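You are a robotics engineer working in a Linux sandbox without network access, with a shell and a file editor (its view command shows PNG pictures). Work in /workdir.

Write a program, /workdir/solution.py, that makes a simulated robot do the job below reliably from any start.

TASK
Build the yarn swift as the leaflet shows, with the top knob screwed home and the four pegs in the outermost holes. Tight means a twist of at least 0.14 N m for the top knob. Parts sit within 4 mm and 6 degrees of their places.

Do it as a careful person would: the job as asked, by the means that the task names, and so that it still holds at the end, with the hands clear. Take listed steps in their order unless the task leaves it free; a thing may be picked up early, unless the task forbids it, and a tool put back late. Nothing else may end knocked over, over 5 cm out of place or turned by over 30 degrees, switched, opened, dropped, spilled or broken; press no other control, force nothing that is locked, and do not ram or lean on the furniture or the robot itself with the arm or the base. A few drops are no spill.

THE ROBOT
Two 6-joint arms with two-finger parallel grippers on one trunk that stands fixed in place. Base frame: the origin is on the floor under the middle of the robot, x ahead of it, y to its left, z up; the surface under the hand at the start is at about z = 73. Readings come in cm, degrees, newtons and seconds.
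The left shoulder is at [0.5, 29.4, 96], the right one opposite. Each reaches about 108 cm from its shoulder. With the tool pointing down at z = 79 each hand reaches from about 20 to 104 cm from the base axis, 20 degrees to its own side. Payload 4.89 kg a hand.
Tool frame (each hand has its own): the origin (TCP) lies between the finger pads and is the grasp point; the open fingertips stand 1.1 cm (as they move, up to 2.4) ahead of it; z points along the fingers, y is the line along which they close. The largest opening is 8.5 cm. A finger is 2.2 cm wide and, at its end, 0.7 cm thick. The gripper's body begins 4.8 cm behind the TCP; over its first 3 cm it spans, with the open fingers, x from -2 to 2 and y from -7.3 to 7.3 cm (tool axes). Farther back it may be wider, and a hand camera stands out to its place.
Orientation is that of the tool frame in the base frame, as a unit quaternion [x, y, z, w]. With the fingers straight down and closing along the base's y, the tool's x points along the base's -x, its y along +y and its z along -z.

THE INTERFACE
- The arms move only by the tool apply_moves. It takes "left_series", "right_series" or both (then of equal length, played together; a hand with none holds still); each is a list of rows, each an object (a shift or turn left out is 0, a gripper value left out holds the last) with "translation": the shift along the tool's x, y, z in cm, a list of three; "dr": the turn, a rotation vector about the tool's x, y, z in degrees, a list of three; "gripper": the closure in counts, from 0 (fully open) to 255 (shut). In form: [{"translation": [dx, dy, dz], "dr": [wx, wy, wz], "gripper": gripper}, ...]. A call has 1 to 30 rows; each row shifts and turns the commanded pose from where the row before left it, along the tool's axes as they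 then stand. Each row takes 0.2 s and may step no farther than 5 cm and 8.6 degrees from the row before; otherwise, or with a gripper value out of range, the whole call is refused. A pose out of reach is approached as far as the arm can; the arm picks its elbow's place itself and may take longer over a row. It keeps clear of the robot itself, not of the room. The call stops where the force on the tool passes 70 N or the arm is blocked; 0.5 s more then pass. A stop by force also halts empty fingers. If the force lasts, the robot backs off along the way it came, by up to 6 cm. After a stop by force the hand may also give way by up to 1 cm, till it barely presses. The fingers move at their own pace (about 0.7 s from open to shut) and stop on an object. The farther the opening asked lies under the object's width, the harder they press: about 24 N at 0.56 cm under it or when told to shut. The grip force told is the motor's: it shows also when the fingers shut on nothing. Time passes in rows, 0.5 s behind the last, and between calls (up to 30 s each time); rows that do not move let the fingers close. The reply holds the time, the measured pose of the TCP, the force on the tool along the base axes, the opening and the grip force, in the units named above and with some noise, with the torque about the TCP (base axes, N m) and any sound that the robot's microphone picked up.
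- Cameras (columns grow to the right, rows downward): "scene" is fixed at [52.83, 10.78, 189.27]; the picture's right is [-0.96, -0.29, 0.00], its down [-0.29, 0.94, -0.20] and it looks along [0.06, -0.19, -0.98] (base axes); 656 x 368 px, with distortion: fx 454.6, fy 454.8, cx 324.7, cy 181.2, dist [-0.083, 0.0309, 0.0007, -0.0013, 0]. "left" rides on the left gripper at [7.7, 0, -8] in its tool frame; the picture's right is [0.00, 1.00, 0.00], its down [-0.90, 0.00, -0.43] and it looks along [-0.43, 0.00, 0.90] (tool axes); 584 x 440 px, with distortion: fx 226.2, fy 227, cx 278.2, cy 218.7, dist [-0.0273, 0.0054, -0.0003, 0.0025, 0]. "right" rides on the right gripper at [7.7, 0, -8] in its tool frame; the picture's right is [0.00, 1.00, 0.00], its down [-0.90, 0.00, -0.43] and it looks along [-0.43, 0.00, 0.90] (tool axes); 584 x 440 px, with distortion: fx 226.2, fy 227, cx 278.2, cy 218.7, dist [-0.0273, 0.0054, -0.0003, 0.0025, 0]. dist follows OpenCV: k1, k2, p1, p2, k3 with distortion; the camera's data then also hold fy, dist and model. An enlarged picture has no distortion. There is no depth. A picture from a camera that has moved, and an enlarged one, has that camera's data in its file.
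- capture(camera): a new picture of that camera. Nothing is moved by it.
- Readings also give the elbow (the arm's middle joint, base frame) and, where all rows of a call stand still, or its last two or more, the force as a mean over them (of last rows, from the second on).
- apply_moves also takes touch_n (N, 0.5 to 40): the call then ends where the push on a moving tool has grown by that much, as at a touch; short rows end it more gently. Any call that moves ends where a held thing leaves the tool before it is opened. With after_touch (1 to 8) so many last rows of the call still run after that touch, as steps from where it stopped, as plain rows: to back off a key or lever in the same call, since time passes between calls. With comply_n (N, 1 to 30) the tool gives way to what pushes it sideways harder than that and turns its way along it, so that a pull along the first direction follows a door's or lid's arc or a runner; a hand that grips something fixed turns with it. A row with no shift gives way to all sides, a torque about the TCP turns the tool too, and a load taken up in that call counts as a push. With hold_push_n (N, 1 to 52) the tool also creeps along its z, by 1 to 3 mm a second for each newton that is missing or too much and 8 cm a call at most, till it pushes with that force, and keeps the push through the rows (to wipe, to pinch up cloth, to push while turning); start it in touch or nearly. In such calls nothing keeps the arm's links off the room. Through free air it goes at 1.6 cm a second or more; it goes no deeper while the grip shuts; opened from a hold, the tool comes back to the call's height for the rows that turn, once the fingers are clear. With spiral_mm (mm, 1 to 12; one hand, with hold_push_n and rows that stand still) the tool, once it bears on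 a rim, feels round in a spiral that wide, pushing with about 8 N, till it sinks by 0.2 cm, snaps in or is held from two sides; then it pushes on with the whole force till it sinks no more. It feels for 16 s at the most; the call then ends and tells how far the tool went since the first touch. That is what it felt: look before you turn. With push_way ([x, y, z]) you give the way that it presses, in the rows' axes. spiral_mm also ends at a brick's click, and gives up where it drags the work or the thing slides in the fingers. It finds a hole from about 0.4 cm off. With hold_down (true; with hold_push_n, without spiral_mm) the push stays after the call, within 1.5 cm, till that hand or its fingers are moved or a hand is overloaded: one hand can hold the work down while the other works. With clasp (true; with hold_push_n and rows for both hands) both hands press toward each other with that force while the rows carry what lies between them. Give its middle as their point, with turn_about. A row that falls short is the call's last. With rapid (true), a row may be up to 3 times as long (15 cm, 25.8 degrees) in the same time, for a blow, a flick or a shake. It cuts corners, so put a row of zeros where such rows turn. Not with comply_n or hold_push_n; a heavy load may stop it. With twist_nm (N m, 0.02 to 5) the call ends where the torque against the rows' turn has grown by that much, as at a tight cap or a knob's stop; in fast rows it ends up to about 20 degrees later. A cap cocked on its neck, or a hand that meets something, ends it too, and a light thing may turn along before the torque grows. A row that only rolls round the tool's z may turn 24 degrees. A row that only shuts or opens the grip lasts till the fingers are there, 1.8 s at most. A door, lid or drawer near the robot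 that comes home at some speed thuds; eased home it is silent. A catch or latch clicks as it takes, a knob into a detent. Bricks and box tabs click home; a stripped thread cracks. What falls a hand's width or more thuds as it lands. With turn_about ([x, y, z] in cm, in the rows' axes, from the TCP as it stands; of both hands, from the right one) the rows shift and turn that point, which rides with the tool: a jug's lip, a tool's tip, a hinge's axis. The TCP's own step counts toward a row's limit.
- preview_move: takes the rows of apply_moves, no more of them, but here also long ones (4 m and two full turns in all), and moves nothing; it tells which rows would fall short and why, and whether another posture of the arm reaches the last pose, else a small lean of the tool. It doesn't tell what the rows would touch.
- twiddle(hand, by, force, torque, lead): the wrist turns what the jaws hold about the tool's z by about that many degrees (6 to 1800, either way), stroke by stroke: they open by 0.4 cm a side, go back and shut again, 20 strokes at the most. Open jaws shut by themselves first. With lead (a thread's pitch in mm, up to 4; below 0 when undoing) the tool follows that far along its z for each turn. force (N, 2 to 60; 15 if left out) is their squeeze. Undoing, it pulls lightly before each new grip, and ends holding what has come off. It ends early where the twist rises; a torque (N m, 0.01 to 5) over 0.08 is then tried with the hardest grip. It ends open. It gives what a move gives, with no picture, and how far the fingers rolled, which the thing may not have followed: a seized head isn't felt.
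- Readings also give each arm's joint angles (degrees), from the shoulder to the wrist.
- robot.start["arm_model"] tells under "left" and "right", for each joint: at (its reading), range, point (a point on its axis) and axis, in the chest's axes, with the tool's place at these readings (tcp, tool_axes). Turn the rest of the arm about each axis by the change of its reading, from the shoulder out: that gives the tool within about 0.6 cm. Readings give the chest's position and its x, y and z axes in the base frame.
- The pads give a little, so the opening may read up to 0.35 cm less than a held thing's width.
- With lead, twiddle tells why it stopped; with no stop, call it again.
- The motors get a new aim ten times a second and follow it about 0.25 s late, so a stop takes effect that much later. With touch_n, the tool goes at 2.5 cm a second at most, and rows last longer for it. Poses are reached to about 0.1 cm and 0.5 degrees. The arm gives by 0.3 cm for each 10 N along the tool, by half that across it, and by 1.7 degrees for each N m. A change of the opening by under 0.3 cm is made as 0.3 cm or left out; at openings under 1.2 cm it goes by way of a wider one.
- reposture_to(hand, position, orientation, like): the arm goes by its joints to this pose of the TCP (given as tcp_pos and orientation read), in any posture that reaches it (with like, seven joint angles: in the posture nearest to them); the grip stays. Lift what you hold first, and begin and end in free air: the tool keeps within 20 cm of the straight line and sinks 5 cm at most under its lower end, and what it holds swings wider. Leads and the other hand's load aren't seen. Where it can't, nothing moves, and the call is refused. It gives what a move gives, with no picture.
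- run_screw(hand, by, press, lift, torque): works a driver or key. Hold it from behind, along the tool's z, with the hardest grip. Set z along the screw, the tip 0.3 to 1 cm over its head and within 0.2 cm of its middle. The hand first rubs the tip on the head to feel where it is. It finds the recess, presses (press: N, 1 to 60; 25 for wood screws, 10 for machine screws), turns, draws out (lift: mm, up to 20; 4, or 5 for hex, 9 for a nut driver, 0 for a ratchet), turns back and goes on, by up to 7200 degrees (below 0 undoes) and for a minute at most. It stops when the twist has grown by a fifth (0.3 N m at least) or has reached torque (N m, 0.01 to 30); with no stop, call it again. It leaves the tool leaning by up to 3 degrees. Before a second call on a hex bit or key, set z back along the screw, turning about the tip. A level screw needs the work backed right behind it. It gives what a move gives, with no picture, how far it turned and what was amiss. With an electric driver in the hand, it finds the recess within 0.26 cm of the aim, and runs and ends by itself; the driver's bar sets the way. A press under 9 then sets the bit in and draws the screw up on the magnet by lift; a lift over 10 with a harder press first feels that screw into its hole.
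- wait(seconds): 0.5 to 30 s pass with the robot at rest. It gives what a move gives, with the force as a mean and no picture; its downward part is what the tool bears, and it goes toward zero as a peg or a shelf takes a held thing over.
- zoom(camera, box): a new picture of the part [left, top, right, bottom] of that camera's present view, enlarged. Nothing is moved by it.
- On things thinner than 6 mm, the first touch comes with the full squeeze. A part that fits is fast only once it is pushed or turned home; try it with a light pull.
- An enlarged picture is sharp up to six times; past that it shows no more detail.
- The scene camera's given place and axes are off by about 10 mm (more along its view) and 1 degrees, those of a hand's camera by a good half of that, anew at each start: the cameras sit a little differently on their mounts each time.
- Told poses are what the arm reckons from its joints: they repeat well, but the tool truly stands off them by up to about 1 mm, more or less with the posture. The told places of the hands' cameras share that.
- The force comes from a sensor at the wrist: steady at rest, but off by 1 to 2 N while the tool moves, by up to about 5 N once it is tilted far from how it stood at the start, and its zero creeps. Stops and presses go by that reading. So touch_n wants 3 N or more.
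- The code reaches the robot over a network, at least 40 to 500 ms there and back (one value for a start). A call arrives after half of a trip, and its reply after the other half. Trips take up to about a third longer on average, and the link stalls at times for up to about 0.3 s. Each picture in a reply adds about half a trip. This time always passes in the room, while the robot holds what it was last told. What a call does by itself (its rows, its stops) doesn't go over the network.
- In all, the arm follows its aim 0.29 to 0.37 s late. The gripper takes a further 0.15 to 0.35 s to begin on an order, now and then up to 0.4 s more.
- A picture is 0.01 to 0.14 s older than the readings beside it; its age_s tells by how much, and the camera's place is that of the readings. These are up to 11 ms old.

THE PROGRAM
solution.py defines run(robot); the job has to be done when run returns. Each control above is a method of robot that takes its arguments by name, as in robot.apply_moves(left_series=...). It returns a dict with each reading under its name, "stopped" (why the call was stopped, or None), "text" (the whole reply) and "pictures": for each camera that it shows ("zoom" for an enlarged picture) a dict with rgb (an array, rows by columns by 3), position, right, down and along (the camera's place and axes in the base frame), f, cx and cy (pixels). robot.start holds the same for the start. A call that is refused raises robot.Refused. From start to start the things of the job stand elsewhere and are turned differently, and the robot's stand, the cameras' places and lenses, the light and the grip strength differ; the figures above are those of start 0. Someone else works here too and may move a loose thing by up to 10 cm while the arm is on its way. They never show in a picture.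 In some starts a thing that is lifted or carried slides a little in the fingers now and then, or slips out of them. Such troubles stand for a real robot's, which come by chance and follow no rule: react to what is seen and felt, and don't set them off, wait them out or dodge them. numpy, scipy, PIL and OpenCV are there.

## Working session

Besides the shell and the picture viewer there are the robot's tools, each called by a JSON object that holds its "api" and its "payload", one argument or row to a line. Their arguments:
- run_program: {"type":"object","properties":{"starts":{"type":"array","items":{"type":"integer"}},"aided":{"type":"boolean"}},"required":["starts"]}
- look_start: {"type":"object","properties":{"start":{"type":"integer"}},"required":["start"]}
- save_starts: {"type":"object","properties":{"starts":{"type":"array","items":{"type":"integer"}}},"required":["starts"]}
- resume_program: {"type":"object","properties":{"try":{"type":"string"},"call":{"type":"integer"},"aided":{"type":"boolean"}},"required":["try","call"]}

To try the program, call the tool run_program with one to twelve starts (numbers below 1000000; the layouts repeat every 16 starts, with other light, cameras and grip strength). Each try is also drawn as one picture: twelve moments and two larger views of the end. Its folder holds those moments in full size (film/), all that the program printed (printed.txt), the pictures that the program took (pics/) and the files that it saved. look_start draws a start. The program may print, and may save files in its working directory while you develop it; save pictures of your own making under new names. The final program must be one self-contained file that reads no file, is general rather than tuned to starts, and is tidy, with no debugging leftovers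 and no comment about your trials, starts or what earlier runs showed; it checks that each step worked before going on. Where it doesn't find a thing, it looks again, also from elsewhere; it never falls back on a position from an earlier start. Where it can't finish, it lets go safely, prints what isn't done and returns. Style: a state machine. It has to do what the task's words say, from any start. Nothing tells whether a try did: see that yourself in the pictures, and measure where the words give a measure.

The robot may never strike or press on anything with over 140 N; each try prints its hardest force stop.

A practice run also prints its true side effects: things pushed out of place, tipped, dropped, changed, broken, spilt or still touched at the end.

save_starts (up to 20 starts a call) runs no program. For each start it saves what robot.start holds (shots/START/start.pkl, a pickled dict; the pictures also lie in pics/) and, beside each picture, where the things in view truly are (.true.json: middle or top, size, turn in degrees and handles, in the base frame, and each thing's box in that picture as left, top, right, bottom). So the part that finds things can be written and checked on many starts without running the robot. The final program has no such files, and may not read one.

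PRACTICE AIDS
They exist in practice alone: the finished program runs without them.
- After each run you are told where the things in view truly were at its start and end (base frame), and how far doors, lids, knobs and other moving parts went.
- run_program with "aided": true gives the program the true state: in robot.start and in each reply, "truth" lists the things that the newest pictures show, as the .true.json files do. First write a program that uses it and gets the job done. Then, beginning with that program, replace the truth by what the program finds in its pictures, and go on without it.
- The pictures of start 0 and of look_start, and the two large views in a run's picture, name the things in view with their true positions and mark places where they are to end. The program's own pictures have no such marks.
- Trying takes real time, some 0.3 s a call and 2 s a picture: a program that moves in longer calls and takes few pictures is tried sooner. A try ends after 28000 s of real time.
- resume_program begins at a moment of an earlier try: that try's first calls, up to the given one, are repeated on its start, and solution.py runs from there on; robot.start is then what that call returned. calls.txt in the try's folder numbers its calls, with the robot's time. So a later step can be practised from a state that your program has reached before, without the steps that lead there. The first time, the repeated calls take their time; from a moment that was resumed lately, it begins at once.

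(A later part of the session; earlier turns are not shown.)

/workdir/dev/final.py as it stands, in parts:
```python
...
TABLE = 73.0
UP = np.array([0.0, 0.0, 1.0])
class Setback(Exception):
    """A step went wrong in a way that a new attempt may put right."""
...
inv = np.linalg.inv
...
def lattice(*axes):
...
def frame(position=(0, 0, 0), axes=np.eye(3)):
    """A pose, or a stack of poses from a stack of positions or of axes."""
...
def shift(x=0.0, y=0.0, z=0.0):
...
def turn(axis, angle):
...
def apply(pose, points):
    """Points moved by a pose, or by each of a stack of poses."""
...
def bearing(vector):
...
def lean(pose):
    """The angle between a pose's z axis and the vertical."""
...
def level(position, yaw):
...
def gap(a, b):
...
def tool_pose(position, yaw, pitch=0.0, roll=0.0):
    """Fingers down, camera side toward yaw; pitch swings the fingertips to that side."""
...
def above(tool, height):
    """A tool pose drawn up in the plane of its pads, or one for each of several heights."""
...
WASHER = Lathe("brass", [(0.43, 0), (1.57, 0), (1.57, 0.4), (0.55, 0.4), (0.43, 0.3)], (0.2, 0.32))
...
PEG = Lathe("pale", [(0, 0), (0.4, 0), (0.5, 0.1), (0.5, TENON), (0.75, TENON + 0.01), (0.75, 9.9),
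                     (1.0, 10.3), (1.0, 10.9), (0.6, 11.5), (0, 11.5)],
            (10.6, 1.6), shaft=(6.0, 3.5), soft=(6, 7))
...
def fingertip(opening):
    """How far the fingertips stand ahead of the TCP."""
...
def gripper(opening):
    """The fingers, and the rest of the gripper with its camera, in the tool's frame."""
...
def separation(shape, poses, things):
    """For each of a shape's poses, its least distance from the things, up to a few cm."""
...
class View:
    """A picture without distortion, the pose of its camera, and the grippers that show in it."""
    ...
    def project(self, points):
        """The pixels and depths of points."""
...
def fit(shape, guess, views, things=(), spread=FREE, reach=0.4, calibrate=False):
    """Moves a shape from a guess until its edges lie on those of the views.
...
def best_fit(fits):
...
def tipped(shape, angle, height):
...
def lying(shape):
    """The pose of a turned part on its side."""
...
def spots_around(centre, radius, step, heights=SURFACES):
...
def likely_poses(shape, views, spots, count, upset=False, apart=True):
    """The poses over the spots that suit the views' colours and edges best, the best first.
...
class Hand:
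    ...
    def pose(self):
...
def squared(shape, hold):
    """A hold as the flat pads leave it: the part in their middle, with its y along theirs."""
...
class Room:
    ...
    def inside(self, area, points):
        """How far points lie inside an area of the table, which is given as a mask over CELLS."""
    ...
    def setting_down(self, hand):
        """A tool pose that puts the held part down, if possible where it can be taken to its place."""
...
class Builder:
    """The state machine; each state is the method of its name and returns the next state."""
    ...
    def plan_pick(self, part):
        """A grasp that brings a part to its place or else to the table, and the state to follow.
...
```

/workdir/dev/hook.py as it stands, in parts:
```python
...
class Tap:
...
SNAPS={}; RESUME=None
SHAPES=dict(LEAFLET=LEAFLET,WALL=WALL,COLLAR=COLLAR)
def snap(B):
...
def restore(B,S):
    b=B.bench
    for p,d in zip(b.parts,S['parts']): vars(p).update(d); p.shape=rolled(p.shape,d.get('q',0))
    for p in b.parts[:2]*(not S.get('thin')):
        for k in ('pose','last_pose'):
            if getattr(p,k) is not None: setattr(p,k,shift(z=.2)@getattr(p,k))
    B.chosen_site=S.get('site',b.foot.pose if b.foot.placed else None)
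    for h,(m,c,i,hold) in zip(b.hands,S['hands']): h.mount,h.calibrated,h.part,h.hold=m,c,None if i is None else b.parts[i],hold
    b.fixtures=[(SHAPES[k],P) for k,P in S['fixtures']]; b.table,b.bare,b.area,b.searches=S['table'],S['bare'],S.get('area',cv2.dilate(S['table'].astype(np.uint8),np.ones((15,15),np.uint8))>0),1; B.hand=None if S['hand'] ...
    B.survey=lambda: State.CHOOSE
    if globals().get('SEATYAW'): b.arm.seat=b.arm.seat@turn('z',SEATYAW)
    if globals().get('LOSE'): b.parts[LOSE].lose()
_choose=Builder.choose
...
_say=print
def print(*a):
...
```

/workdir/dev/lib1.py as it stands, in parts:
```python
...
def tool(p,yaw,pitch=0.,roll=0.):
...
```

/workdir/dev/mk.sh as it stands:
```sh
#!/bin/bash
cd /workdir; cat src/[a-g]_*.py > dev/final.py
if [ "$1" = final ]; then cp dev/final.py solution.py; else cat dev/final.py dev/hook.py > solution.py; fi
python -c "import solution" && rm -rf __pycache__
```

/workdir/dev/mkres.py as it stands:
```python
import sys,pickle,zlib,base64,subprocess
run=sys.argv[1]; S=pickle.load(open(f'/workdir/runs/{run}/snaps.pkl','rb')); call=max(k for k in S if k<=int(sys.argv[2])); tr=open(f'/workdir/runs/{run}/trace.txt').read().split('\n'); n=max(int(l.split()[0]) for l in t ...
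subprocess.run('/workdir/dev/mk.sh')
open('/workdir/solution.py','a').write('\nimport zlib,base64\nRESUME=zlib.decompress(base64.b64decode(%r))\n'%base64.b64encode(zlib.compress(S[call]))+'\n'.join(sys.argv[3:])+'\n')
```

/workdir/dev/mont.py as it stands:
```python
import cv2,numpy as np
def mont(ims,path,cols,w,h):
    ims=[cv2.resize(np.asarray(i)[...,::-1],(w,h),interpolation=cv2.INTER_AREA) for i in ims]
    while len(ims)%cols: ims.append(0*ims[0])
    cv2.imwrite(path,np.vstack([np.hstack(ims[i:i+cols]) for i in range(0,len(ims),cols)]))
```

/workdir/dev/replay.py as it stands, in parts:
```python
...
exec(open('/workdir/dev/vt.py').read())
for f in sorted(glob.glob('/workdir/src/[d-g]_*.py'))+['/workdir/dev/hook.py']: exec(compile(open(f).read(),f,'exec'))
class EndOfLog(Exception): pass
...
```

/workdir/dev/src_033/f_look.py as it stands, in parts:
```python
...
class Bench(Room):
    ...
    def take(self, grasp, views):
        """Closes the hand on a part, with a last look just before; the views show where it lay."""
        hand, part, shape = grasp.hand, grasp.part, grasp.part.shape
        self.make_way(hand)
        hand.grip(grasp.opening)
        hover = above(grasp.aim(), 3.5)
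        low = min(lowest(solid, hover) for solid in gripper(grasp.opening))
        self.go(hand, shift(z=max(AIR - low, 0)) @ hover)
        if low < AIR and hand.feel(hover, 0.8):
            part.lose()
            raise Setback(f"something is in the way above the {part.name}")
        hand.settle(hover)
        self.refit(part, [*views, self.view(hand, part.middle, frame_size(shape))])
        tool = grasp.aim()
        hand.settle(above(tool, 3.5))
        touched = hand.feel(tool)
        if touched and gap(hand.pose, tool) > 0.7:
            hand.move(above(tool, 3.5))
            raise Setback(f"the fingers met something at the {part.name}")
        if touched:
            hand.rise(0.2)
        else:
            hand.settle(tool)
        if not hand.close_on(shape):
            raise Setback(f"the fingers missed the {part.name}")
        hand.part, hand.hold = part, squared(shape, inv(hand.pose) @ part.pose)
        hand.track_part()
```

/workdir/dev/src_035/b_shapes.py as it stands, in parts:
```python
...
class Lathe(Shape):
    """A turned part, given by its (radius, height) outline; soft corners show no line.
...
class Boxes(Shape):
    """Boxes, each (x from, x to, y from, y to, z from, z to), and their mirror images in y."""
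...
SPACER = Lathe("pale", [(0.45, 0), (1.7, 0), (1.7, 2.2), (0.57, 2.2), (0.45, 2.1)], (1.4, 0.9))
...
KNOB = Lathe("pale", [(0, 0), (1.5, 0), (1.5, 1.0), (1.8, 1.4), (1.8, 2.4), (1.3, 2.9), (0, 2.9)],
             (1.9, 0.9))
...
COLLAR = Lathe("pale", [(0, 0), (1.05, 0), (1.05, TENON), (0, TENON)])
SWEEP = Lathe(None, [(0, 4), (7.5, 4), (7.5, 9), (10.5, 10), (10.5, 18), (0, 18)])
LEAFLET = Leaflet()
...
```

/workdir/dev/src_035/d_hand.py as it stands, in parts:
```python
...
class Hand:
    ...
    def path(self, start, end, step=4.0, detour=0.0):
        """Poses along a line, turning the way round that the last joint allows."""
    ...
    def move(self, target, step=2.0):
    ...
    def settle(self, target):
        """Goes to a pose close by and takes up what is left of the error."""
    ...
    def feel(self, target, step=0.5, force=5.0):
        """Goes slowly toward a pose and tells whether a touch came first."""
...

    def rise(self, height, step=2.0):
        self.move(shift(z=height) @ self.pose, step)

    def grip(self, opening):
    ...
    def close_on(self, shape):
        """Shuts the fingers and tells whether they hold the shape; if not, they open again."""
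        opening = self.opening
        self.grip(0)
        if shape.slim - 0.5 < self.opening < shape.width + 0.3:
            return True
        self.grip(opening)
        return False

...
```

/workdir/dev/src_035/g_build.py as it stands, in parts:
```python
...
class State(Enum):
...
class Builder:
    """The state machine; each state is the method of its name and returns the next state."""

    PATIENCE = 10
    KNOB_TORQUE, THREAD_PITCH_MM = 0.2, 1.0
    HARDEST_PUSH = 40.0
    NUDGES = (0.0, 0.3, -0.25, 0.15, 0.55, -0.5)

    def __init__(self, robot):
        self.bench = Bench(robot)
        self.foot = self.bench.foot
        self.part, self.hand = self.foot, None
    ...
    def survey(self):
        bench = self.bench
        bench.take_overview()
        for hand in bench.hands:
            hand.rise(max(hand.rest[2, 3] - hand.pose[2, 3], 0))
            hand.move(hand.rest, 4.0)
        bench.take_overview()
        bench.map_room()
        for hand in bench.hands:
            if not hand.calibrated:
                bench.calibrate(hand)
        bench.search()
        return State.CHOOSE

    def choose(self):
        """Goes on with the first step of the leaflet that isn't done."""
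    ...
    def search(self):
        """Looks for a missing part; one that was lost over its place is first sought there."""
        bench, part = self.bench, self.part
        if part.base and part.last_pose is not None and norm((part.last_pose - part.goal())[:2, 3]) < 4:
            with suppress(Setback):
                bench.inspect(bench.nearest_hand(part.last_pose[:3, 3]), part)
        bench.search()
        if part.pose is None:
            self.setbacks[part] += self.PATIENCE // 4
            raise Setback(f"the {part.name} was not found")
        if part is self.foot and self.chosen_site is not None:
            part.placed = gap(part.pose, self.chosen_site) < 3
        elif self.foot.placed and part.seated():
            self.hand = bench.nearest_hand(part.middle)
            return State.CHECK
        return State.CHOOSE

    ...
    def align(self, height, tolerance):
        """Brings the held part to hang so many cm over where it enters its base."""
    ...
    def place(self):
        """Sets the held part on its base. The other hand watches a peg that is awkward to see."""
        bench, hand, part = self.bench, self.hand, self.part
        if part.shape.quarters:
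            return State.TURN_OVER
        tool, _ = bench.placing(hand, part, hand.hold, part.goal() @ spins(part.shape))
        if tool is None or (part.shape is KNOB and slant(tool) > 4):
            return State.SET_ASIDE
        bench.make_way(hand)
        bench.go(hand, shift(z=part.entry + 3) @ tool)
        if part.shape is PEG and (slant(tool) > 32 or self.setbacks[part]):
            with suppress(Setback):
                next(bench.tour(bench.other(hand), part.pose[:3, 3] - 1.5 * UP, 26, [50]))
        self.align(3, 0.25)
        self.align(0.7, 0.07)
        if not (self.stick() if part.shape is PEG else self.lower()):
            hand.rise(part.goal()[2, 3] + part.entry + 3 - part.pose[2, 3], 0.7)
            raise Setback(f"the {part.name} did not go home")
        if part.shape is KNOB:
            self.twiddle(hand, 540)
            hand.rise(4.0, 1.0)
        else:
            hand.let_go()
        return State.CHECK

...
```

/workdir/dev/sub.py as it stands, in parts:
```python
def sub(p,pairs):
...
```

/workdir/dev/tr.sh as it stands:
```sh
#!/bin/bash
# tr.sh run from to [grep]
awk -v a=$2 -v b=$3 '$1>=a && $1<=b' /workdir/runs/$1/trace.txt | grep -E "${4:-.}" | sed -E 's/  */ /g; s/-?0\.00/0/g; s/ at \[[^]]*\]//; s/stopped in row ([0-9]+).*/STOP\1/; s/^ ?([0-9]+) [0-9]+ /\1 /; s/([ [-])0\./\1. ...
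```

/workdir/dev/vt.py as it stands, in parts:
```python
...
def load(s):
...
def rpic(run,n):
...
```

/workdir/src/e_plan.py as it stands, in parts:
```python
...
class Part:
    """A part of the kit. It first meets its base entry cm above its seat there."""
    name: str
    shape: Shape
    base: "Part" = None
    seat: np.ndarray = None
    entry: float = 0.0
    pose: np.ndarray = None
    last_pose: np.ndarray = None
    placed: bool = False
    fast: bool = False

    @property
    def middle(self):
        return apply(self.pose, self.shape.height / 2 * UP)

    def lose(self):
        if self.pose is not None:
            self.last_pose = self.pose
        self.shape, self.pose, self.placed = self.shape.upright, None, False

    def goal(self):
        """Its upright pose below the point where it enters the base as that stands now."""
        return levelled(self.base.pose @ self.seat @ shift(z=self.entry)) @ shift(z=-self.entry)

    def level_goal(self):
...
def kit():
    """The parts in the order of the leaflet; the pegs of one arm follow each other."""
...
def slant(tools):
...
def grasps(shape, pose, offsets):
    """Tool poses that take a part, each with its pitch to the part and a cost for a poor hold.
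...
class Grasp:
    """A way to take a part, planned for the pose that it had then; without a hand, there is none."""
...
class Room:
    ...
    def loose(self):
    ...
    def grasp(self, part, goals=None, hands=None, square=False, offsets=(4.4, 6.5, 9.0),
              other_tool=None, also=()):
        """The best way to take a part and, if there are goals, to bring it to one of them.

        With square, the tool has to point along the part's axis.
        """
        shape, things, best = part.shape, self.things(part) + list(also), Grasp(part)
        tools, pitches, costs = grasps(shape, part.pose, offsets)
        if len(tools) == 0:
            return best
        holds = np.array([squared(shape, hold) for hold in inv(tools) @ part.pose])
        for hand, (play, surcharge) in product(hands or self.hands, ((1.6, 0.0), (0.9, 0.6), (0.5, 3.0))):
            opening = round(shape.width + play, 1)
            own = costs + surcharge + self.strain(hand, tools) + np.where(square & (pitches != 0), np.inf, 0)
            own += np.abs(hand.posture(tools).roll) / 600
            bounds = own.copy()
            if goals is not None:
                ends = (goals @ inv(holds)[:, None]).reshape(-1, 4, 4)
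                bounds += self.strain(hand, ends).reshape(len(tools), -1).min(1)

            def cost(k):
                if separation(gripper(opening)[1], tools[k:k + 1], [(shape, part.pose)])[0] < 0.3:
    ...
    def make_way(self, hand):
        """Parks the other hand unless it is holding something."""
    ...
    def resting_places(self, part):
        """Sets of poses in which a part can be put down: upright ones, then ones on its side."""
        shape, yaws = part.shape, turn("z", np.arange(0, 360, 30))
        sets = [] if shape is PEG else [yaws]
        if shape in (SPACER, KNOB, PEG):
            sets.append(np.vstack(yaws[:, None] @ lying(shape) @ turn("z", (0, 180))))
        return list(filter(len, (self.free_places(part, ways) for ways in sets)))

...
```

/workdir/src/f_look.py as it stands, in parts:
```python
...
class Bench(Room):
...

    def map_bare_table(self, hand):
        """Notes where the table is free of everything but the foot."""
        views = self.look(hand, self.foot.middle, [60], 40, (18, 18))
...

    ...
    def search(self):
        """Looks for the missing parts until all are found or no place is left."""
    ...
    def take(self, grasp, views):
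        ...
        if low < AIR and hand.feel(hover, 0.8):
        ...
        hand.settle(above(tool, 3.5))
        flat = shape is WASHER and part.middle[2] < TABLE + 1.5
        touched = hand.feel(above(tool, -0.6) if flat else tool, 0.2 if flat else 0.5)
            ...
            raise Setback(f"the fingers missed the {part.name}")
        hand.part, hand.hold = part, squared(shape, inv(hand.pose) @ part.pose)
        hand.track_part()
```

View /workdir/dev/m.png

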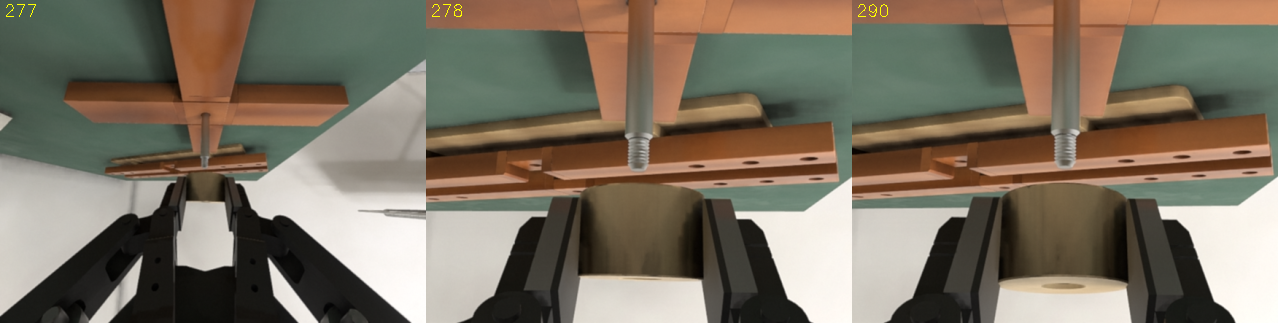

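```bash
cd /workdir && cat > dev/t32.py <<'EOF'
exec(open('/workdir/dev/vt.py').read())
M=frame((0.03,0.56,-0.91),Rotation.from_rotvec([-0.13,-0.24,-0.11],degrees=True).as_matrix())
ims=[]
for n in (381,432,441,453):
    p=rpic('035_start168',n); v=View(p,M)
    ray=v.pose[:3,:3]@np.append((v.size/2-v.centre)/v.focal,1); c=v.pose[:3,3]+ray*(73.9-v.pose[2,3])/ray[2]
    r=best_fit(fit(WASHER,g,[v],spread=(2,2,2,.1,.1,1)) for g in likely_poses(WASHER,[v],spots_around(c,2,.2,[73.9]),3))
    print(r.pose[:3,3],r.quality)
    T=level(r.pose[:3,3]+.9*UP,-45.5); g=np.arange(-4,4,.02)
    px=v.project(apply(T,lattice(g,g-1.5,[0])))[0].reshape(len(g),len(g),2).astype(np.float32)
    im=cv2.remap(np.ascontiguousarray(p['rgb']),px,None,cv2.INTER_CUBIC); im=np.clip((im-im.mean())*2.2+128,0,255).astype(np.uint8)
    im[::25,::4]=0; im[::4,::25]=0; ims.append(im)
mont(ims,'/workdir/dev/m.png',4,400,400)
EOF
python dev/t32.py
```

```text
[ 44.8  -23.32  73.68] 0.7272358958936749
[ 47.92 -23.69  73.88] 0.7423132250080213
[ 49.17 -22.41  73.89] 0.7107582142532286
[ 49.15 -22.86  74.14] 0.7606102125274387
```

View /workdir/dev/m.png

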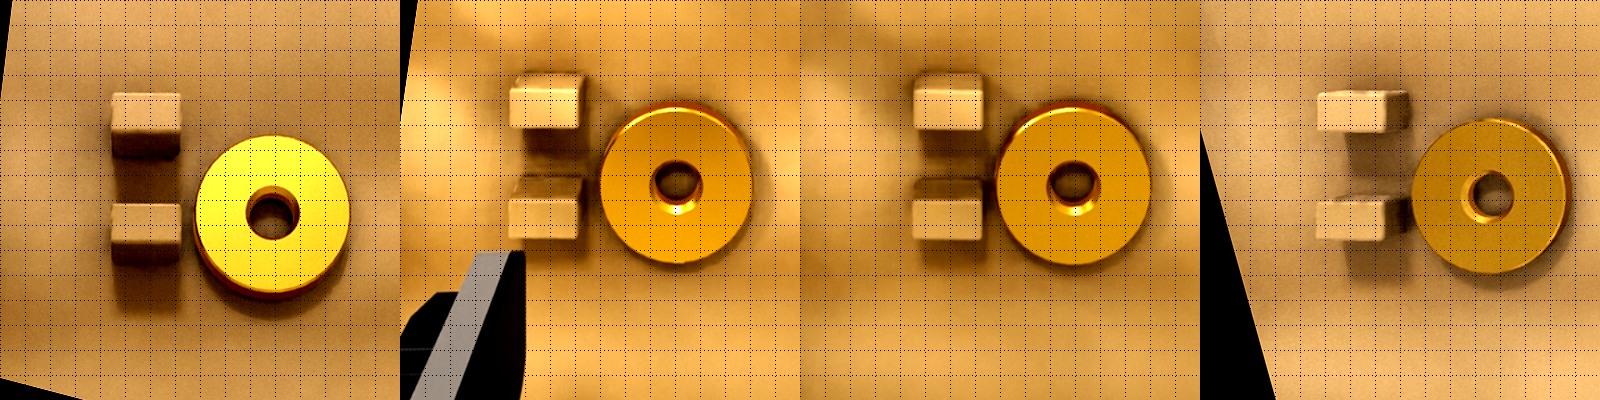

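```bash
cd /workdir && cat > dev/t33.py <<'EOF'
exec(open('/workdir/dev/vt.py').read())
pegs=[(PEG,shift(x-1.5,-5.5,74.0)) for x in (-9,-3,3,9)]
print('theta  '+' '.join('%5d'%p for p in range(-40,41,10)))
for th in range(40,145,5):
    row=[]
    for p in range(-40,41,10):
        t=tool_pose((0,0,74.9),th+90,p)@shift(z=.6-fingertip(3.14)); ts=above(t,(0,1.5,3.5,6,9)); f,b=gripper(4.0)
        row.append(min(separation(f,ts,pegs).min(),separation(b,ts,pegs).min()))
    print('%4d %.2f'%(th,1.5*abs(np.cos(np.radians(th)))+.7*np.sin(np.radians(th))),' '.join('%5.1f'%v for v in row))
EOF
python dev/t33.py
```

```text
theta    -40   -30   -20   -10     0    10    20    30    40
  40 1.60   1.8   1.4   0.6  -0.3  -0.7  -0.7  -1.2  -1.8  -1.8
  45 1.56   1.4   0.9   0.0  -0.4  -0.6  -0.6  -1.2  -1.8  -1.8
  50 1.50   1.1   0.3  -0.4  -0.6  -0.6  -0.6  -1.3  -1.9  -1.9
  55 1.43   0.6  -0.2  -0.4  -0.6  -0.6  -0.5  -1.5  -1.9  -1.9
  60 1.36  -0.0  -0.4  -0.7  -0.7  -0.7  -0.6  -1.8  -1.9  -1.9
  65 1.27  -0.6  -0.7  -0.8  -0.8  -0.6  -0.9  -1.9  -1.9  -1.8
  70 1.17  -0.5  -0.9  -0.9  -0.9  -0.4  -1.2  -1.9  -1.8  -1.8
  75 1.06  -0.8  -1.2  -1.2  -1.1   0.0  -1.6  -1.9  -1.9  -1.3
  80 0.95  -1.1  -1.5  -1.4  -0.8  -0.5  -1.8  -1.8  -1.7  -0.8
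  85 0.83  -1.5  -1.7  -1.6  -0.7  -0.9  -1.9  -1.8  -1.4  -0.9
  90 0.70  -1.8  -1.9  -1.3  -0.4  -1.2  -1.9  -1.8  -1.1  -1.2
  95 0.83  -1.9  -1.9  -1.1  -0.8  -1.5  -1.7  -1.4  -0.7  -1.2
 100 0.95  -1.9  -1.9  -0.9  -1.2  -1.8  -1.6  -0.9  -0.8  -1.0
 105 1.06  -1.9  -1.7  -0.8  -1.3  -1.7  -1.5  -0.7  -0.5  -0.4
 110 1.17  -1.9  -1.4  -1.0  -1.6  -1.8  -1.2  -0.5  -0.1   0.1
 115 1.27  -1.8  -1.3  -1.4  -1.8  -1.4  -0.7  -0.3   0.3   0.5
 120 1.36  -1.9  -1.2  -1.7  -1.8  -1.4  -0.5   0.1   0.7   0.8
 125 1.43  -1.8  -1.3  -1.8  -1.9  -1.0  -0.1   0.5   1.1   1.1
 130 1.50  -1.9  -1.6  -1.9  -1.7  -0.6   0.4   1.0   1.3   1.4
 135 1.56  -1.4  -1.8  -1.9  -1.7  -0.6   0.7   1.4   1.5   1.7
 140 1.60  -1.4  -1.9  -1.8  -1.3  -0.6   0.7   1.6   1.6   1.9
```

```bash
cd /workdir && python - <<'EOF'
import sys; sys.path.insert(0,'dev')
from sub import sub
sub('src/b_shapes.py',[('''SWEEP = Lathe(''','''STAND = Boxes([(-0.7, 0.7, 0.7, 1.5, -0.9, 0)])
SWEEP = Lathe(''')])
sub('src/d_hand.py',[('''        self.grip(0)
''','''        with suppress(Setback):
            self.grip(0)
''')])
sub('src/e_plan.py',[('''    """A part of the kit. It first meets its base entry cm above its seat there."""
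''','''    """A part of the kit. It first meets its base entry cm above its seat there.

    misses are the directions along which the fingers have failed to close on it.
    """
'''),
('''    fast: bool = False
''','''    fast: bool = False
    misses: list = field(default_factory=list)
'''),
('''    def lose(self):
''','''    @property
    def lies_flat(self):
        return self.shape is WASHER and self.middle[2] < TABLE + 1.5

    def lose(self):
'''),
('''        shape, things, best = part.shape, self.things(part) + list(also), Grasp(part)
        tools, pitches, costs = grasps(shape, part.pose, offsets)
        if len(tools) == 0:
            return best
''','''        shape, things, best = part.shape, self.things(part) + list(also), Grasp(part)
        if shape is WASHER and not part.lies_flat:
            things = [thing for thing in things if thing[0] is not STAND]
        tools, pitches, costs = grasps(shape, part.pose, offsets)
        if len(tools) == 0:
            return best
        costs += 2 * sum((tools[:, :3, 1] @ way) ** 10 for way in part.misses)
'''),
('''        if shape in (SPACER, KNOB, PEG):
            sets.append(np.vstack(yaws[:, None] @ lying(shape) @ turn("z", (0, 180))))
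''','''        sides = [lying(shape)] if shape in (SPACER, KNOB, PEG) else []
        if shape is KNOB:
            sides.append(tipped(KNOB, 95, KNOB.radius))
        sets += [np.vstack(yaws[:, None] @ side @ turn("z", (0, 180))) for side in sides]
''')])
sub('src/f_look.py',[('''    def map_bare_table(self, hand):
''','''    def map_stand(self):
        """Notes the two blocks that the washer rests on; they are in line with the row of pegs."""
        upright = [part for part in self.loose() if lean(part.pose) < 8]
        pegs = np.array([part.pose[:2, 3] for part in upright if part.shape is PEG])
        for part in upright:
            if part.shape is WASHER and not part.lies_flat and len(pegs) > 1:
                row = np.linalg.svd(pegs - pegs.mean(0))[2][0]
                self.fixtures.append((STAND, level(part.pose[:3, 3], bearing(row) + 90)))

    def map_bare_table(self, hand):
'''),
(('''        flat = shape is WASHER''','''        hand.part, hand.hold = part'''),'''        touched = hand.feel(above(tool, -0.6), 0.2) if part.lies_flat else hand.feel(tool)
        part.misses.append(tool[:3, 1])
        if touched and (hand.pose - tool)[2, 3] > (0.35 if part.lies_flat else 0.7):
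            hand.move(above(tool, 3.5))
            raise Setback(f"the fingers met something at the {part.name}")
        if not touched:
            hand.settle(tool)
        elif not part.lies_flat:
            hand.rise(0.2)
        if not hand.close_on(shape):
            raise Setback(f"the fingers missed the {part.name}")
        part.misses.pop()
''')])
sub('src/g_build.py',[('''        bench.search()
        return State.CHOOSE
''','''        bench.search()
        bench.map_stand()
        return State.CHOOSE
'''),
('PATIENCE = 10','PATIENCE = 16'),
('''The other hand watches a peg that is awkward to see."""''','''The other hand watches if it is awkward to see."""'''),
('''        if part.shape is PEG and (slant(tool) > 32 or self.setbacks[part]):
''','''        if slant(tool) > 32 or self.stumbles or (part.shape is PEG and self.setbacks[part]):
'''),
('''        self.align(0.7, 0.07)
''','''        self.align(0.7, 0.07)
        if part.shape is not PEG:
            bench.make_way(hand)
''')])
sub('dev/hook.py',[('COLLAR=COLLAR)','COLLAR=COLLAR,STAND=STAND)')])
EOF
sed -n '/def take(self/,$p' src/f_look.py; cat dev/sub.py; cat dev/mock.py | cut -c1-220
```

```text
    def take(self, grasp, views):
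        """Closes the hand on a part, with a last look just before; the views show where it lay.

        For a washer that lies flat, the fingers go on down until they feel what it lies on.
        """
        hand, part, shape = grasp.hand, grasp.part, grasp.part.shape
        self.make_way(hand)
        hand.grip(grasp.opening)
        hover = above(grasp.aim(), 3.5)
        low = min(lowest(solid, hover) for solid in gripper(grasp.opening))
        self.go(hand, shift(z=max(AIR - low, 0)) @ hover)
        if low < AIR and hand.feel(hover, 0.8):
            part.lose()
            raise Setback(f"something is in the way above the {part.name}")
        hand.settle(hover)
        self.refit(part, [*views, self.view(hand, part.middle, frame_size(shape))])
        tool = grasp.aim()
        hand.settle(above(tool, 3.5))
        touched = hand.feel(above(tool, -0.6), 0.2) if part.lies_flat else hand.feel(tool)
        part.misses.append(tool[:3, 1])
        if touched and (hand.pose - tool)[2, 3] > (0.35 if part.lies_flat else 0.7):
            hand.move(above(tool, 3.5))
            raise Setback(f"the fingers met something at the {part.name}")
        if not touched:
            hand.settle(tool)
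        elif not part.lies_flat:
            hand.rise(0.2)
        if not hand.close_on(shape):
            raise Setback(f"the fingers missed the {part.name}")
        part.misses.pop()
        hand.part, hand.hold = part, squared(shape, inv(hand.pose) @ part.pose)
        hand.track_part()


def sub(p,pairs):
    s=open(p).read()
    for a,b in pairs:
        if isinstance(a,tuple):
            i=s.index(a[0]); j=s.index(a[1],i); s=s[:i]+b+s[j:]; continue
        assert s.count(a)==1,(p,a,s.count(a))
        s=s.replace(a,b)
    open(p,'w').write(s)
import sys,os
exec(open('/workdir/dev/vt.py').read())
for f in sorted(glob.glob('/workdir/src/[d-g]_*.py')): exec(compile(open(f).read(),f,'exec'))
class Fake:
    class Refused(Exception): pass
    def __init__(s,n):
        s.start=pickle.load(open(f'/workdir/shots/{n}/start.pkl','rb')); s.r=dict(s.start); s.t=0; s.calls=0; s.pics=0; s.turns=0
    def apply_moves(s,left_series=None,right_series=None,**k):
        r=dict(s.r); s.calls+=1
        for side,rows in (('left',left_series),('right',right_series)):
            if not rows: continue
            T=frame(r[side+'_tcp_pos'],Rotation.from_quat(r[side+'_orientation']).as_matrix())
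            assert len(rows)<=30
            for row in rows:
                d=np.array(row.get('translation',[0,0,0.])); w=np.array(row.get('dr',[0,0,0.]))
                if norm(d)>5 or norm(w)>8.6: raise s.Refused(f'{d} {w}')
                T=T@frame(d,Rotation.from_rotvec(w,degrees=True).as_matrix())
                if 'gripper' in row:
                    o=max(8.53-0.0335*row['gripper'],0)
                    if row['gripper']>250:
                        p=min((p for p in s.b.parts if p.pose is not None),key=lambda p:p.shape.distance(apply(inv(p.pose),T[:3,3]))); o=p.shape.width-.1
                    r[side+'_grip_width']=o
            r[side+'_tcp_pos']=T[:3,3].tolist(); r[side+'_orientation']=Rotation.from_matrix(T[:3,:3]).as_quat().tolist()
            r[side+'_contact_force']=[0,0,max(0,(83.8+10.6-5.75-.3-T[2,3])*14)]
        s.t+=.2*len(left_series or right_series)+.9
        r['stopped']=None; s.r=r; return r
    def twiddle(s,hand,**k):
        s.turns+=k['by']; s.t+=k['by']/12; r=dict(s.r); r['stopped']='rose to the torque' if s.turns>2000 else ''; r[hand+'_grip_width']=4.4; s.r=r; return r
class MB(Bench):
    def site_faults(s,f): return s.room_faults(f)+s.reach_faults(f)
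    def view(s,*a): s.link.robot.pics+=1; s.link.robot.t+=.6; return None
    def take_overview(s): s.overview=[View(p) for p in start_pics(s.n).values()]
    def calibrate(s,h): h.calibrated=True
    def map_bare_table(s,hand):
        s.bare=s.inside(s.table,CELLS)>2
        s.bare&=LEAFLET.distance(apply(inv(s.fixtures[0][1]),CELLS+UP))>2
        for t in LAY[s.n%16]:
            if t['name'] in('parts board','swift arm'): s.bare&=box_distance(apply(inv(level(t['centre'],t['yaw'])),CELLS*[1,1,0]+UP*t['centre'][2]),np.zeros(3),np.array(t['size'])/2)>(0 if t['name']!='swift arm' else 2)
    def search(s):
        s.searches+=1
        arms=[LOWER_ARM,UPPER_ARM]
        for t in LAY[s.n%16]:
            sh={'swift foot':FOOT,'cross foot':CROSS,'spacer':SPACER,'brass washer':WASHER,'top knob':KNOB,'yarn peg':PEG}.get(t['name'])
            if t['name']=='swift arm': sh=arms[t['tilt']>90]; t=dict(t,tilt=0)
            if sh and s.missing(sh):
                P=level(t['centre'],t['yaw'])@turn('z',90*FLIP*(t['tilt']>5))@turn('y',t['tilt'])@shift(z=-t['size'][2]/2)
                if 5<t['tilt'] and sh.extent<5:
                    bd=min((u for u in LAY[s.n%16] if u['name']=='parts board'),key=lambda u:norm(np.subtract(u['centre'],t['centre']))); Bp=level(bd['centre'],bd['yaw']); q=apply(inv(Bp),np.array(t['centre']))
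                    dirn=bd['yaw']+((0 if q[0]>0 else 180) if abs(q[0])-8.5>abs(q[1])-16 else (90 if q[1]>0 else -90))
                    P=level(t['centre'],dirn)@turn('y',t['tilt'])@shift(z=-t['size'][2]/2)
                if sh is FOOT: P[2,3]=73.2
                if sh is CROSS: P[2,3]+=.2
                s.put(s.missing(sh)[0],P)
        if s.missing(): print('missing',[p.name for p in s.missing()]); raise SystemExit
    def refit(s,part,views,reach=0): pass
    def refit_hold(s,hand,views): pass
    def inspect(s,hand,part):
        s.look(hand,part.goal()[:3,3]+min(part.shape.height/2,3)*UP,(18,7),27,(40,40))
        part.pose=spun_like(part.shape,part.base.pose@part.seat,part.pose)
class MBuilder(Builder):
    def lower(s):
        h=s.hand; h.feel(shift(z=h.part.level_goal()[2,3]-h.part.pose[2,3])@h.pose,.3); return True
    stick=lower
    def pick(s):
        st=Builder.pick(s); h=s.hand
        if st is State.SWING: s.log.append('SWING %d'%s.angle); return st
        s.log.append('%s:%s%s p%d s%d'%(s.part.name[:3],h.side[0].upper(),'' if st is State.PLACE else '*',tool_angles(h.pose)[1],slant(h.pose))); return st
    def plan_tighten(s):
        r=Builder.plan_tighten(s); s.log.append('TIGHT %s %.1f/%.1f'%(r[0].hand.side[0],r[0].cost,r[1].cost)); return r
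    def site(s):
        a=s.foot.pose.copy(); f=None; st=Builder.site(s); s.log.append('site %.0f/%.0f fault %.1f->%.1f'%(gap(a,s.foot.pose),wrap(heading(a)-heading(s.foot.pose)),*s.bench.site_faults(np.array([a,s.foot.pose])))); return
_print=print
def print(*a,**k):
    if str(a[0]).startswith(('The ','Both')) and 'built' not in a[0]: return
    _print(*a,**k)
FLIP=int(os.environ.get('FLIP',0))
for n in [int(a) for a in sys.argv[1:]]:
    r=Fake(n); B=MBuilder(r); B.bench=b=MB(r); b.n=n; B.foot=B.part=b.foot; r.b=b; B.log=[]; B.PATIENCE=2
    t0=time.time(); print('==',n)
    try: B.run()
    except SystemExit: pass
    print('  ','; '.join(B.log)); print('   sim %.0fs calls %d pics %d cpu %.0fs'%(r.t,r.calls,r.pics,time.time()-t0))
```

```bash
cd /workdir && python - <<'EOF'
import sys; sys.path.insert(0,'dev')
from sub import sub
sub('src/f_look.py',[('''the views show where it lay.

        For a washer that lies flat, the fingers go on down until they feel what it lies on.
        """
''','''the views show where it lay."""
'''),
(('''        touched = hand.feel(above(tool, -0.6)''','''        hand.part, hand.hold = part'''),'''        if not (hand.reach_down(tool, part.lies_flat) and hand.close_on(shape)):
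            part.misses.append(tool[:3, 1])
            hand.move(above(tool, 3.5))
            raise Setback(f"the fingers missed the {part.name}")
''')])
sub('src/d_hand.py',[('''    def rise(self, height''','''    def reach_down(self, target, to_surface):
        """Lowers the open fingers to a pose and tells whether nothing was in their way.

        With to_surface, they go on until they touch what a thin part lies on.
        """
        if to_surface:
            self.feel(above(target, -0.6), 0.2)
            return self.pose[2, 3] - target[2, 3] < 0.35
        if not self.feel(target):
            self.settle(target)
        elif gap(self.pose, target) > 0.7:
            return False
        else:
            self.rise(0.2)
        return True

    def rise(self, height''')])
EOF
cat > dev/t34.py <<'EOF'
# planning Monte Carlo: t34.py index count runs...
import sys; args=sys.argv[1:]
exec(open('/workdir/dev/t15.py').read().split("if __name__")[0])
ix,N=int(args[0]),int(args[1]); rng=np.random.default_rng(1)
before={2:'cross foot is on',3:'spacer is on',6:'upper arm is on'}[ix]
for run in args[2:]:
    call=int([l for l in open(f'/workdir/runs/{run}/trace.txt') if before in l][0].split()[0])
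    S=pickle.load(open(f'/workdir/runs/{run}/snaps.pkl','rb')); S=pickle.loads(S[max(k for k in S if k<=call+1)])
    class R: start=dict(S['readings'],pictures={}); Refused=Exception
    TAP[0]=Tap(R); B=Builder(TAP[0]); restore(B,S); b=B.bench; k=b.parts[ix]; home=k.middle; out=[]; t0=time.time()
    pegs=np.array([p.pose[:3,3] for p in b.parts[7:]]); c=pegs.mean(0); row=np.linalg.svd(pegs-c)[2][0]; ac=np.cross(UP,row); ac*=np.sign(ac@(b.foot.pose[:3,3]-c)); row=np.cross(ac,UP); bc=c+3.5*row+5*ac
    while len(out)<N:
        p=home+np.append(rng.uniform(-9,9,2),0)
        e=max(abs((p-bc)@row)-16,abs((p-bc)@ac)-8.5)
        if 0<e<1.9 or b.inside(b.area,p)<1: continue
        p[2]=73.8 if e<=0 else 73
        tilt=rng.choice({2:[0,90],3:[0],6:[76,90,180,180,0]}[ix]); P=level(p,rng.uniform(0,360))@tipped(k.shape,tilt,k.shape.height/2 if tilt%180==0 else k.shape.radius)
        if separation(k.shape,P[None],[(s,q) for s,q in b.things(k) if not s.berth])[0]<0.1 or separation(k.shape,P[None],b.fixtures[:2])[0]<-3: continue
        k.pose=P; res='X'
        for step in range(4):
            g,st=B.plan_pick(k)
            if st is None: res='X%d(%s t%d sep %.1f)'%(step,p.round().tolist(),tilt,separation(k.shape,k.pose[None],b.things(k))[0]); break
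            if st is not State.SET_ASIDE: res='%d:%d%s'%(tilt,step,'s'*(st is State.SWING)); break
            h=g.hand; h.part=k; h.hold=squared(k.shape,inv(g.tool)@k.pose)
            try: k.pose=b.setting_down(h)@h.hold
            except Setback as e: res='D'; h.part=None; break
            h.part=None
            if abs(lean(k.pose)-95)<2: k.pose=level((*k.middle[:2],73),bearing(k.pose[:3,2]))@tipped(KNOB,rng.choice([76,90]),1.8)
        out.append(res)
    _say(run,'%.0fs'%(time.time()-t0),' '.join(out),flush=True)
EOF
(timeout 570 python dev/t34.py 6 10 033_start{145,144,147,148,149,151} > /tmp/a.txt 2>&1 &) ; timeout 570 python dev/t34.py 6 10 033_start{152,153,154,156,157,159} > /tmp/b.txt 2>&1; sleep 5; cat /tmp/a.txt /tmp/b.txt
```

```text
033_start145 71s 90:1 90:1 0:0 180:2 76:1 180:2 180:2 90:2 180:2 180:2
033_start144 83s 180:3 180:3 0:0 180:3 0:0 0:0 0:0 X0([58.0, -37.0, 73.0] t76 sep -1.4) 0:1 0:1
033_start147 92s 180:2 180:2 76:1 180:2 0:1 76:2 90:2 76:1 180:3 180:2
033_start148 70s 76:1 76:1 0:0 76:1 180:2 90:2 180:2 0:0 90:2 180:2
033_start149 71s 0:0 90:1 X 76:1 X 76:1 76:1 X 0:0 0:0
033_start151 40s 76:1 90:2 0:0 0:0 76:1 76:2 180:2 180:2 90:2 90:2
033_start152 75s 76:2 76:1 0:0 180:2 76:1 180:2 180:2 X0([57.0, -34.0, 74.0] t76 sep -2.0) 90:1 X0([61.0, -40.0, 73.0] t76 sep -2.3)
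033_start153 56s 180:2 76:2 180:2 76:1 76:1 0:0 0:0 0:0 76:1 180:2
033_start154 96s 180:2 180:2 76:1 180:2 180:0s 0:0 90:2 180:2 180:2 76:2
033_start156 92s 90:1 76:1 180:2 180:2 76:1 0:0 76:1 X0([46.0, -14.0, 74.0] t76 sep 1.8) 0:0 180:2
033_start157 34s 90:2 90:1 90:1 90:1 90:1 90:2 76:1 76:1 180:2 76:1
033_start159 98s 180:2 180:2 X0([44.0, -43.0, 74.0] t76 sep 0.2) 180:2 90:1 180:2 76:2 0:0 180:2 X0([42.0, -39.0, 74.0] t180 sep 0.1)
```

```bash
cd /workdir && sed -e "s/            h.part=None$/            h.part=None; _say('   ',step,tilt,p.round(),h.side,tool_angles(g.tool).round(),'->',k.pose[:3,3].round(),lean(k.pose).round())/" dev/t34.py > dev/t35.py; (timeout 500 python dev/t35.py 6 12 033_start149 > /tmp/a.txt 2>&1 &); timeout 500 python dev/t34.py 2 6 033_start{145,144,149,152,153,157} ; cat /tmp/a.txt
```

```text
033_start145 9s 0:0 0:0 0:0 0:0 90:0 0:0
033_start144 33s 90:0 0:0 90:1 0:0 90:0 90:0
033_start149 21s 90:0 90:0 0:0 0:0 90:1 0:0
033_start152 91s 90:1 0:0 90:1 90:1 90:1 90:1
033_start153 27s 0:0 90:1 0:0 0:0 90:0 90:1
033_start157 42s 90:0 90:1 90:0 0:0 90:0 90:1
    0 76 [ 50. -14.  74.] right [165.  36. -15.] -> [ 56. -30.  73.] 0.0
    0 76 [ 50. -31.  73.] right [91. 36.  0.] -> [ 56. -30.  73.] 0.0
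    0 180 [ 50. -25.  74.] right [139.  50.   0.] -> [ 59. -30.  75.] 95.0
    1 180 [ 50. -25.  74.] right [180.  10. -15.] -> [ 59. -30.  74.] 76.0
    2 180 [ 50. -25.  74.] right [-176.    6.  -15.] -> [ 59. -34.  74.] 76.0
    3 180 [ 50. -25.  74.] right [  4. -16.  15.] -> [ 56. -30.  73.] 0.0
    0 90 [ 48. -29.  73.] right [ 73. -40.   0.] -> [ 56. -30.  73.] 0.0
    0 180 [ 49. -14.  74.] right [-24. -40.   0.] -> [ 60. -31.  75.] 95.0
    1 180 [ 49. -14.  74.] right [ 90. -30. -15.] -> [ 56. -30.  73.] 0.0
    0 180 [ 50. -26.  74.] right [139.  50.   0.] -> [ 59. -30.  75.] 95.0
    1 180 [ 50. -26.  74.] right [-176.    6.  -15.] -> [ 59. -34.  74.] 76.0
    2 180 [ 50. -26.  74.] right [  4. -16.  15.] -> [ 56. -30.  73.] 0.0
    0 90 [ 52. -17.  74.] right [-30. -30. -15.] -> [ 56. -30.  73.] 0.0
    0 180 [ 41. -22.  73.] right [135.  50.   0.] -> [ 59. -30.  75.] 95.0
    1 180 [ 41. -22.  73.] right [-176.    6.  -15.] -> [ 59. -34.  74.] 76.0
    2 180 [ 41. -22.  73.] right [  4. -16.  15.] -> [ 56. -30.  73.] 0.0
    0 76 [ 52. -16.  74.] right [-154.  -14.  -29.] -> [ 56. -30.  73.] 0.0
    0 180 [ 54. -29.  73.] right [115.  50.   0.] -> [ 59. -30.  75.] 95.0
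    1 180 [ 54. -29.  73.] right [-176.    6.  -15.] -> [ 59. -34.  74.] 76.0
    2 180 [ 54. -29.  73.] right [  4. -16.  15.] -> [ 56. -30.  73.] 0.0
    0 180 [ 54. -28.  73.] right [124.  50.   0.] -> [ 59. -30.  75.] 95.0
    1 180 [ 54. -28.  73.] right [-176.    6.  -15.] -> [ 59. -34.  74.] 76.0
    2 180 [ 54. -28.  73.] right [  4. -16.  15.] -> [ 56. -30.  73.] 0.0
033_start149 142s 76:1 76:1 X 90:1 180:2 180:3 90:1 180:3 76:1 180:3 180:3 X0([42.0, -16.0, 74.0] t76 sep 0.7)
```

```bash
cd /workdir && python - <<'EOF'
import sys; sys.path.insert(0,'dev')
from sub import sub
sub('dev/hook.py',[('''    if globals().get('LOSE')''','''    if globals().get('PREP'): b.link.call('wait',seconds=.5); exec(PREP,globals(),dict(b=b,B=B))
    if globals().get('LOSE')''')])
EOF
python dev/mkres.py 036_start168 324 UNTIL=3 'PREP="b.map_stand(); b.put(b.foot,level((71.4,4.3,73.2),28)); b.parts[3].pose=shift(44.8,-23.3,73.8)"'
```

```text
call 323
```

{"api": "resume_program", "payload": {
  "try": "035_start168",
  "call": 333,
  "aided": true
}}

```text
start 168: the program ran to its end; ended at 970 s after 58 calls; force stops 1, the hardest at 94 N; side effects: none; picture: runs/037_start168/film.png
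truly, at the start (base frame, cm): swift foot middle [75.3, -1.8, 76.8], turned -152.0 degrees; cross foot middle [48.3, -21.7, 74.9], turned -45.0 degrees; spacer middle [33.6, -28.7, 74.6], turned 139.0 degrees; brass washer middle [43.1, -24.0, 74.9], turned -135.0 degrees; swift arm middle [96.1, 15.8, 75.5], turned -30.0 degrees; swift arm middle [99.4, 21.5, 75.5], turned -30.0 degrees; yarn peg middle [31.8, -20.5, 79.7], turned -135.0 degrees; yarn peg middle [36.1, -24.7, 79.7], turned -135.0 degrees; yarn peg middle [40.3, -29.0, 79.7], turned -135.0 degrees; yarn peg middle [44.5, -33.2, 79.7], turned -135.0 degrees; top knob middle [54.9, -41.1, 74.8], turned 29.0 degrees; parts board middle [44.2, -25.8, 74.3], turned -135.0 degrees; leaflet middle [81.7, -29.8, 86.3], turned -140.0 degrees
truly, at the end (base frame, cm): swift foot middle [71.4, 4.3, 76.8], turned -152.0 degrees; cross foot middle [71.4, 4.3, 74.1], turned -62.0 degrees; spacer middle [71.4, 4.3, 76.3], turned 149.0 degrees; brass washer middle [71.5, 4.3, 77.6], turned -148.0 degrees; swift arm middle [96.1, 15.8, 75.5], turned -30.0 degrees; swift arm middle [99.4, 21.5, 75.5], turned -30.0 degrees; yarn peg middle [32.3, -22.1, 79.7], turned -135.0 degrees; yarn peg middle [36.5, -26.4, 79.7], turned -135.0 degrees; yarn peg middle [40.7, -30.6, 79.7], turned -136.0 degrees; yarn peg middle [44.9, -35.0, 79.7], turned -136.0 degrees; top knob middle [55.1, -42.0, 74.8], turned 43.0 degrees; parts board middle [97.8, 18.7, 73.8], turned -120.0 degrees; leaflet middle [81.7, -29.8, 86.3], turned -140.0 degrees
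Setback in pick: the washer is not where it was.
t 970 calls 59 cpu 9
```

```bash
cd /workdir && dev/tr.sh 037_start168 0 60 | grep -v "refit foot" | head -30; dev/mk.sh; echo UNTIL=6 >> solution.py
```

```text
6 ! refit: the washer is not where it was
6 ! pick: the washer is not where it was
6 > Setback in pick: the washer is not where it was.
6 RECOVER washer -> CHOOSE
17 ident brass washer q0.68 y1 l9.0 E[-.11 -.02 .08] tl0; left 0
17 SEARCH washer -> CHOOSE
22 refit washer q0.73 y4 l2.0 E[.13 -.10 .15] tl0
25 apply l z79.78 F[.4, .1, -1.5] w4.71 
30 refit washer q0.56 y-8 l1.2 E[.08 -.09 .28] tl0
34 apply l z76.04 F[-.4, .6, 2.6] w4.77 
35 took washer left ang [14.95 -.32 -1.58] w3.12
38 hold washer q0.69 y15 l2.1 E[-.02 -.09 .21] tl0 in [.04 .02 2.27]
38 PICK washer -> PLACE
41 hold washer q0.71 y28 l3.6 E[.01 -.16 .09] tl2 in [-.09 .03 2.39]
44 hold washer q0.72 y28 l0.3 E[-.07 -.21 .06] tl2 in [-.08 .03 2.38]
46 hold washer q0.72 y28 l0.3 E[-.07 -.21 .06] tl2 in [-.08 .03 2.38]
49 hold washer q0.72 y28 l0.1 E[-.01 -.12 .04] tl2 in [-.08 .01 2.39]
50 apply l z79.86 F[-.7, .7, .8] w3.12 
52 PLACE washer -> CHECK
58 offset washer [.01 -.09 -.03] l2.8 y0.0 y23 l2.9 E[.08 -.05 .03] tl0
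58 > The washer is on.
58 CHECK washer -> CHOOSE
58 > t 970 calls 59 cpu 9
```

{"api": "run_program", "payload": {
  "starts": [161],
  "aided": true
}}

```text
start 161: the program ran to its end; ended at 809 s after 397 calls; force stops 0; side effects: none; picture: runs/038_start161/film.png
truly, at the start (base frame, cm): swift foot middle [73.2, 18.2, 76.8], turned -14.0 degrees; cross foot middle [69.5, -16.2, 74.9], turned 0.0 degrees; spacer middle [52.9, -18.4, 74.7], turned -20.0 degrees; brass washer middle [67.5, -21.5, 74.9], turned -90.0 degrees; swift arm middle [70.1, 38.3, 75.5], turned 1.0 degrees; swift arm middle [75.0, 46.8, 75.5], turned 0.0 degrees; yarn peg middle [57.0, -27.0, 79.7], turned -90.0 degrees; yarn peg middle [63.0, -27.0, 79.7], turned -90.0 degrees; yarn peg middle [69.0, -27.0, 79.7], turned -90.0 degrees; yarn peg middle [75.0, -27.0, 79.7], turned -90.0 degrees; top knob middle [85.4, -26.7, 75.2], turned 46.0 degrees; parts board middle [69.5, -22.0, 74.3], turned -90.0 degrees; parts board middle [75.0, 43.5, 73.8], turned -90.0 degrees
truly, at the end (base frame, cm): swift foot middle [69.2, 14.3, 76.8], turned -14.0 degrees; cross foot middle [69.3, 14.2, 74.1], turned -104.0 degrees; spacer middle [69.3, 14.3, 76.3], turned -66.0 degrees; brass washer middle [69.3, 14.3, 77.6], turned -133.0 degrees; swift arm middle [69.2, 14.2, 78.7], turned 31.0 degrees; swift arm middle [69.2, 14.2, 78.7], turned -59.0 degrees; yarn peg middle [57.0, -27.0, 79.7], turned -90.0 degrees; yarn peg middle [63.0, -27.0, 79.7], turned -90.0 degrees; yarn peg middle [69.0, -27.0, 79.7], turned -90.0 degrees; yarn peg middle [75.0, -27.0, 79.7], turned -90.0 degrees; top knob middle [69.2, 14.3, 81.6], turned -135.0 degrees; parts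 board middle [69.5, -22.0, 74.3], turned -90.0 degrees; leaflet middle [107.5, 11.0, 86.3], turned -90.0 degrees; parts board middle [75.0, 43.5, 73.8], turned -90.0 degrees
t 808 calls 398 cpu 112
```

```bash
cd /workdir && cat > solution.py <<'EOF'
def run(robot):
    s=robot.start; print(s['stopped'], s['left_tcp_pos'], s['left_contact_force'], s['left_grip_width'])
EOF
```

```text
(no output)
```

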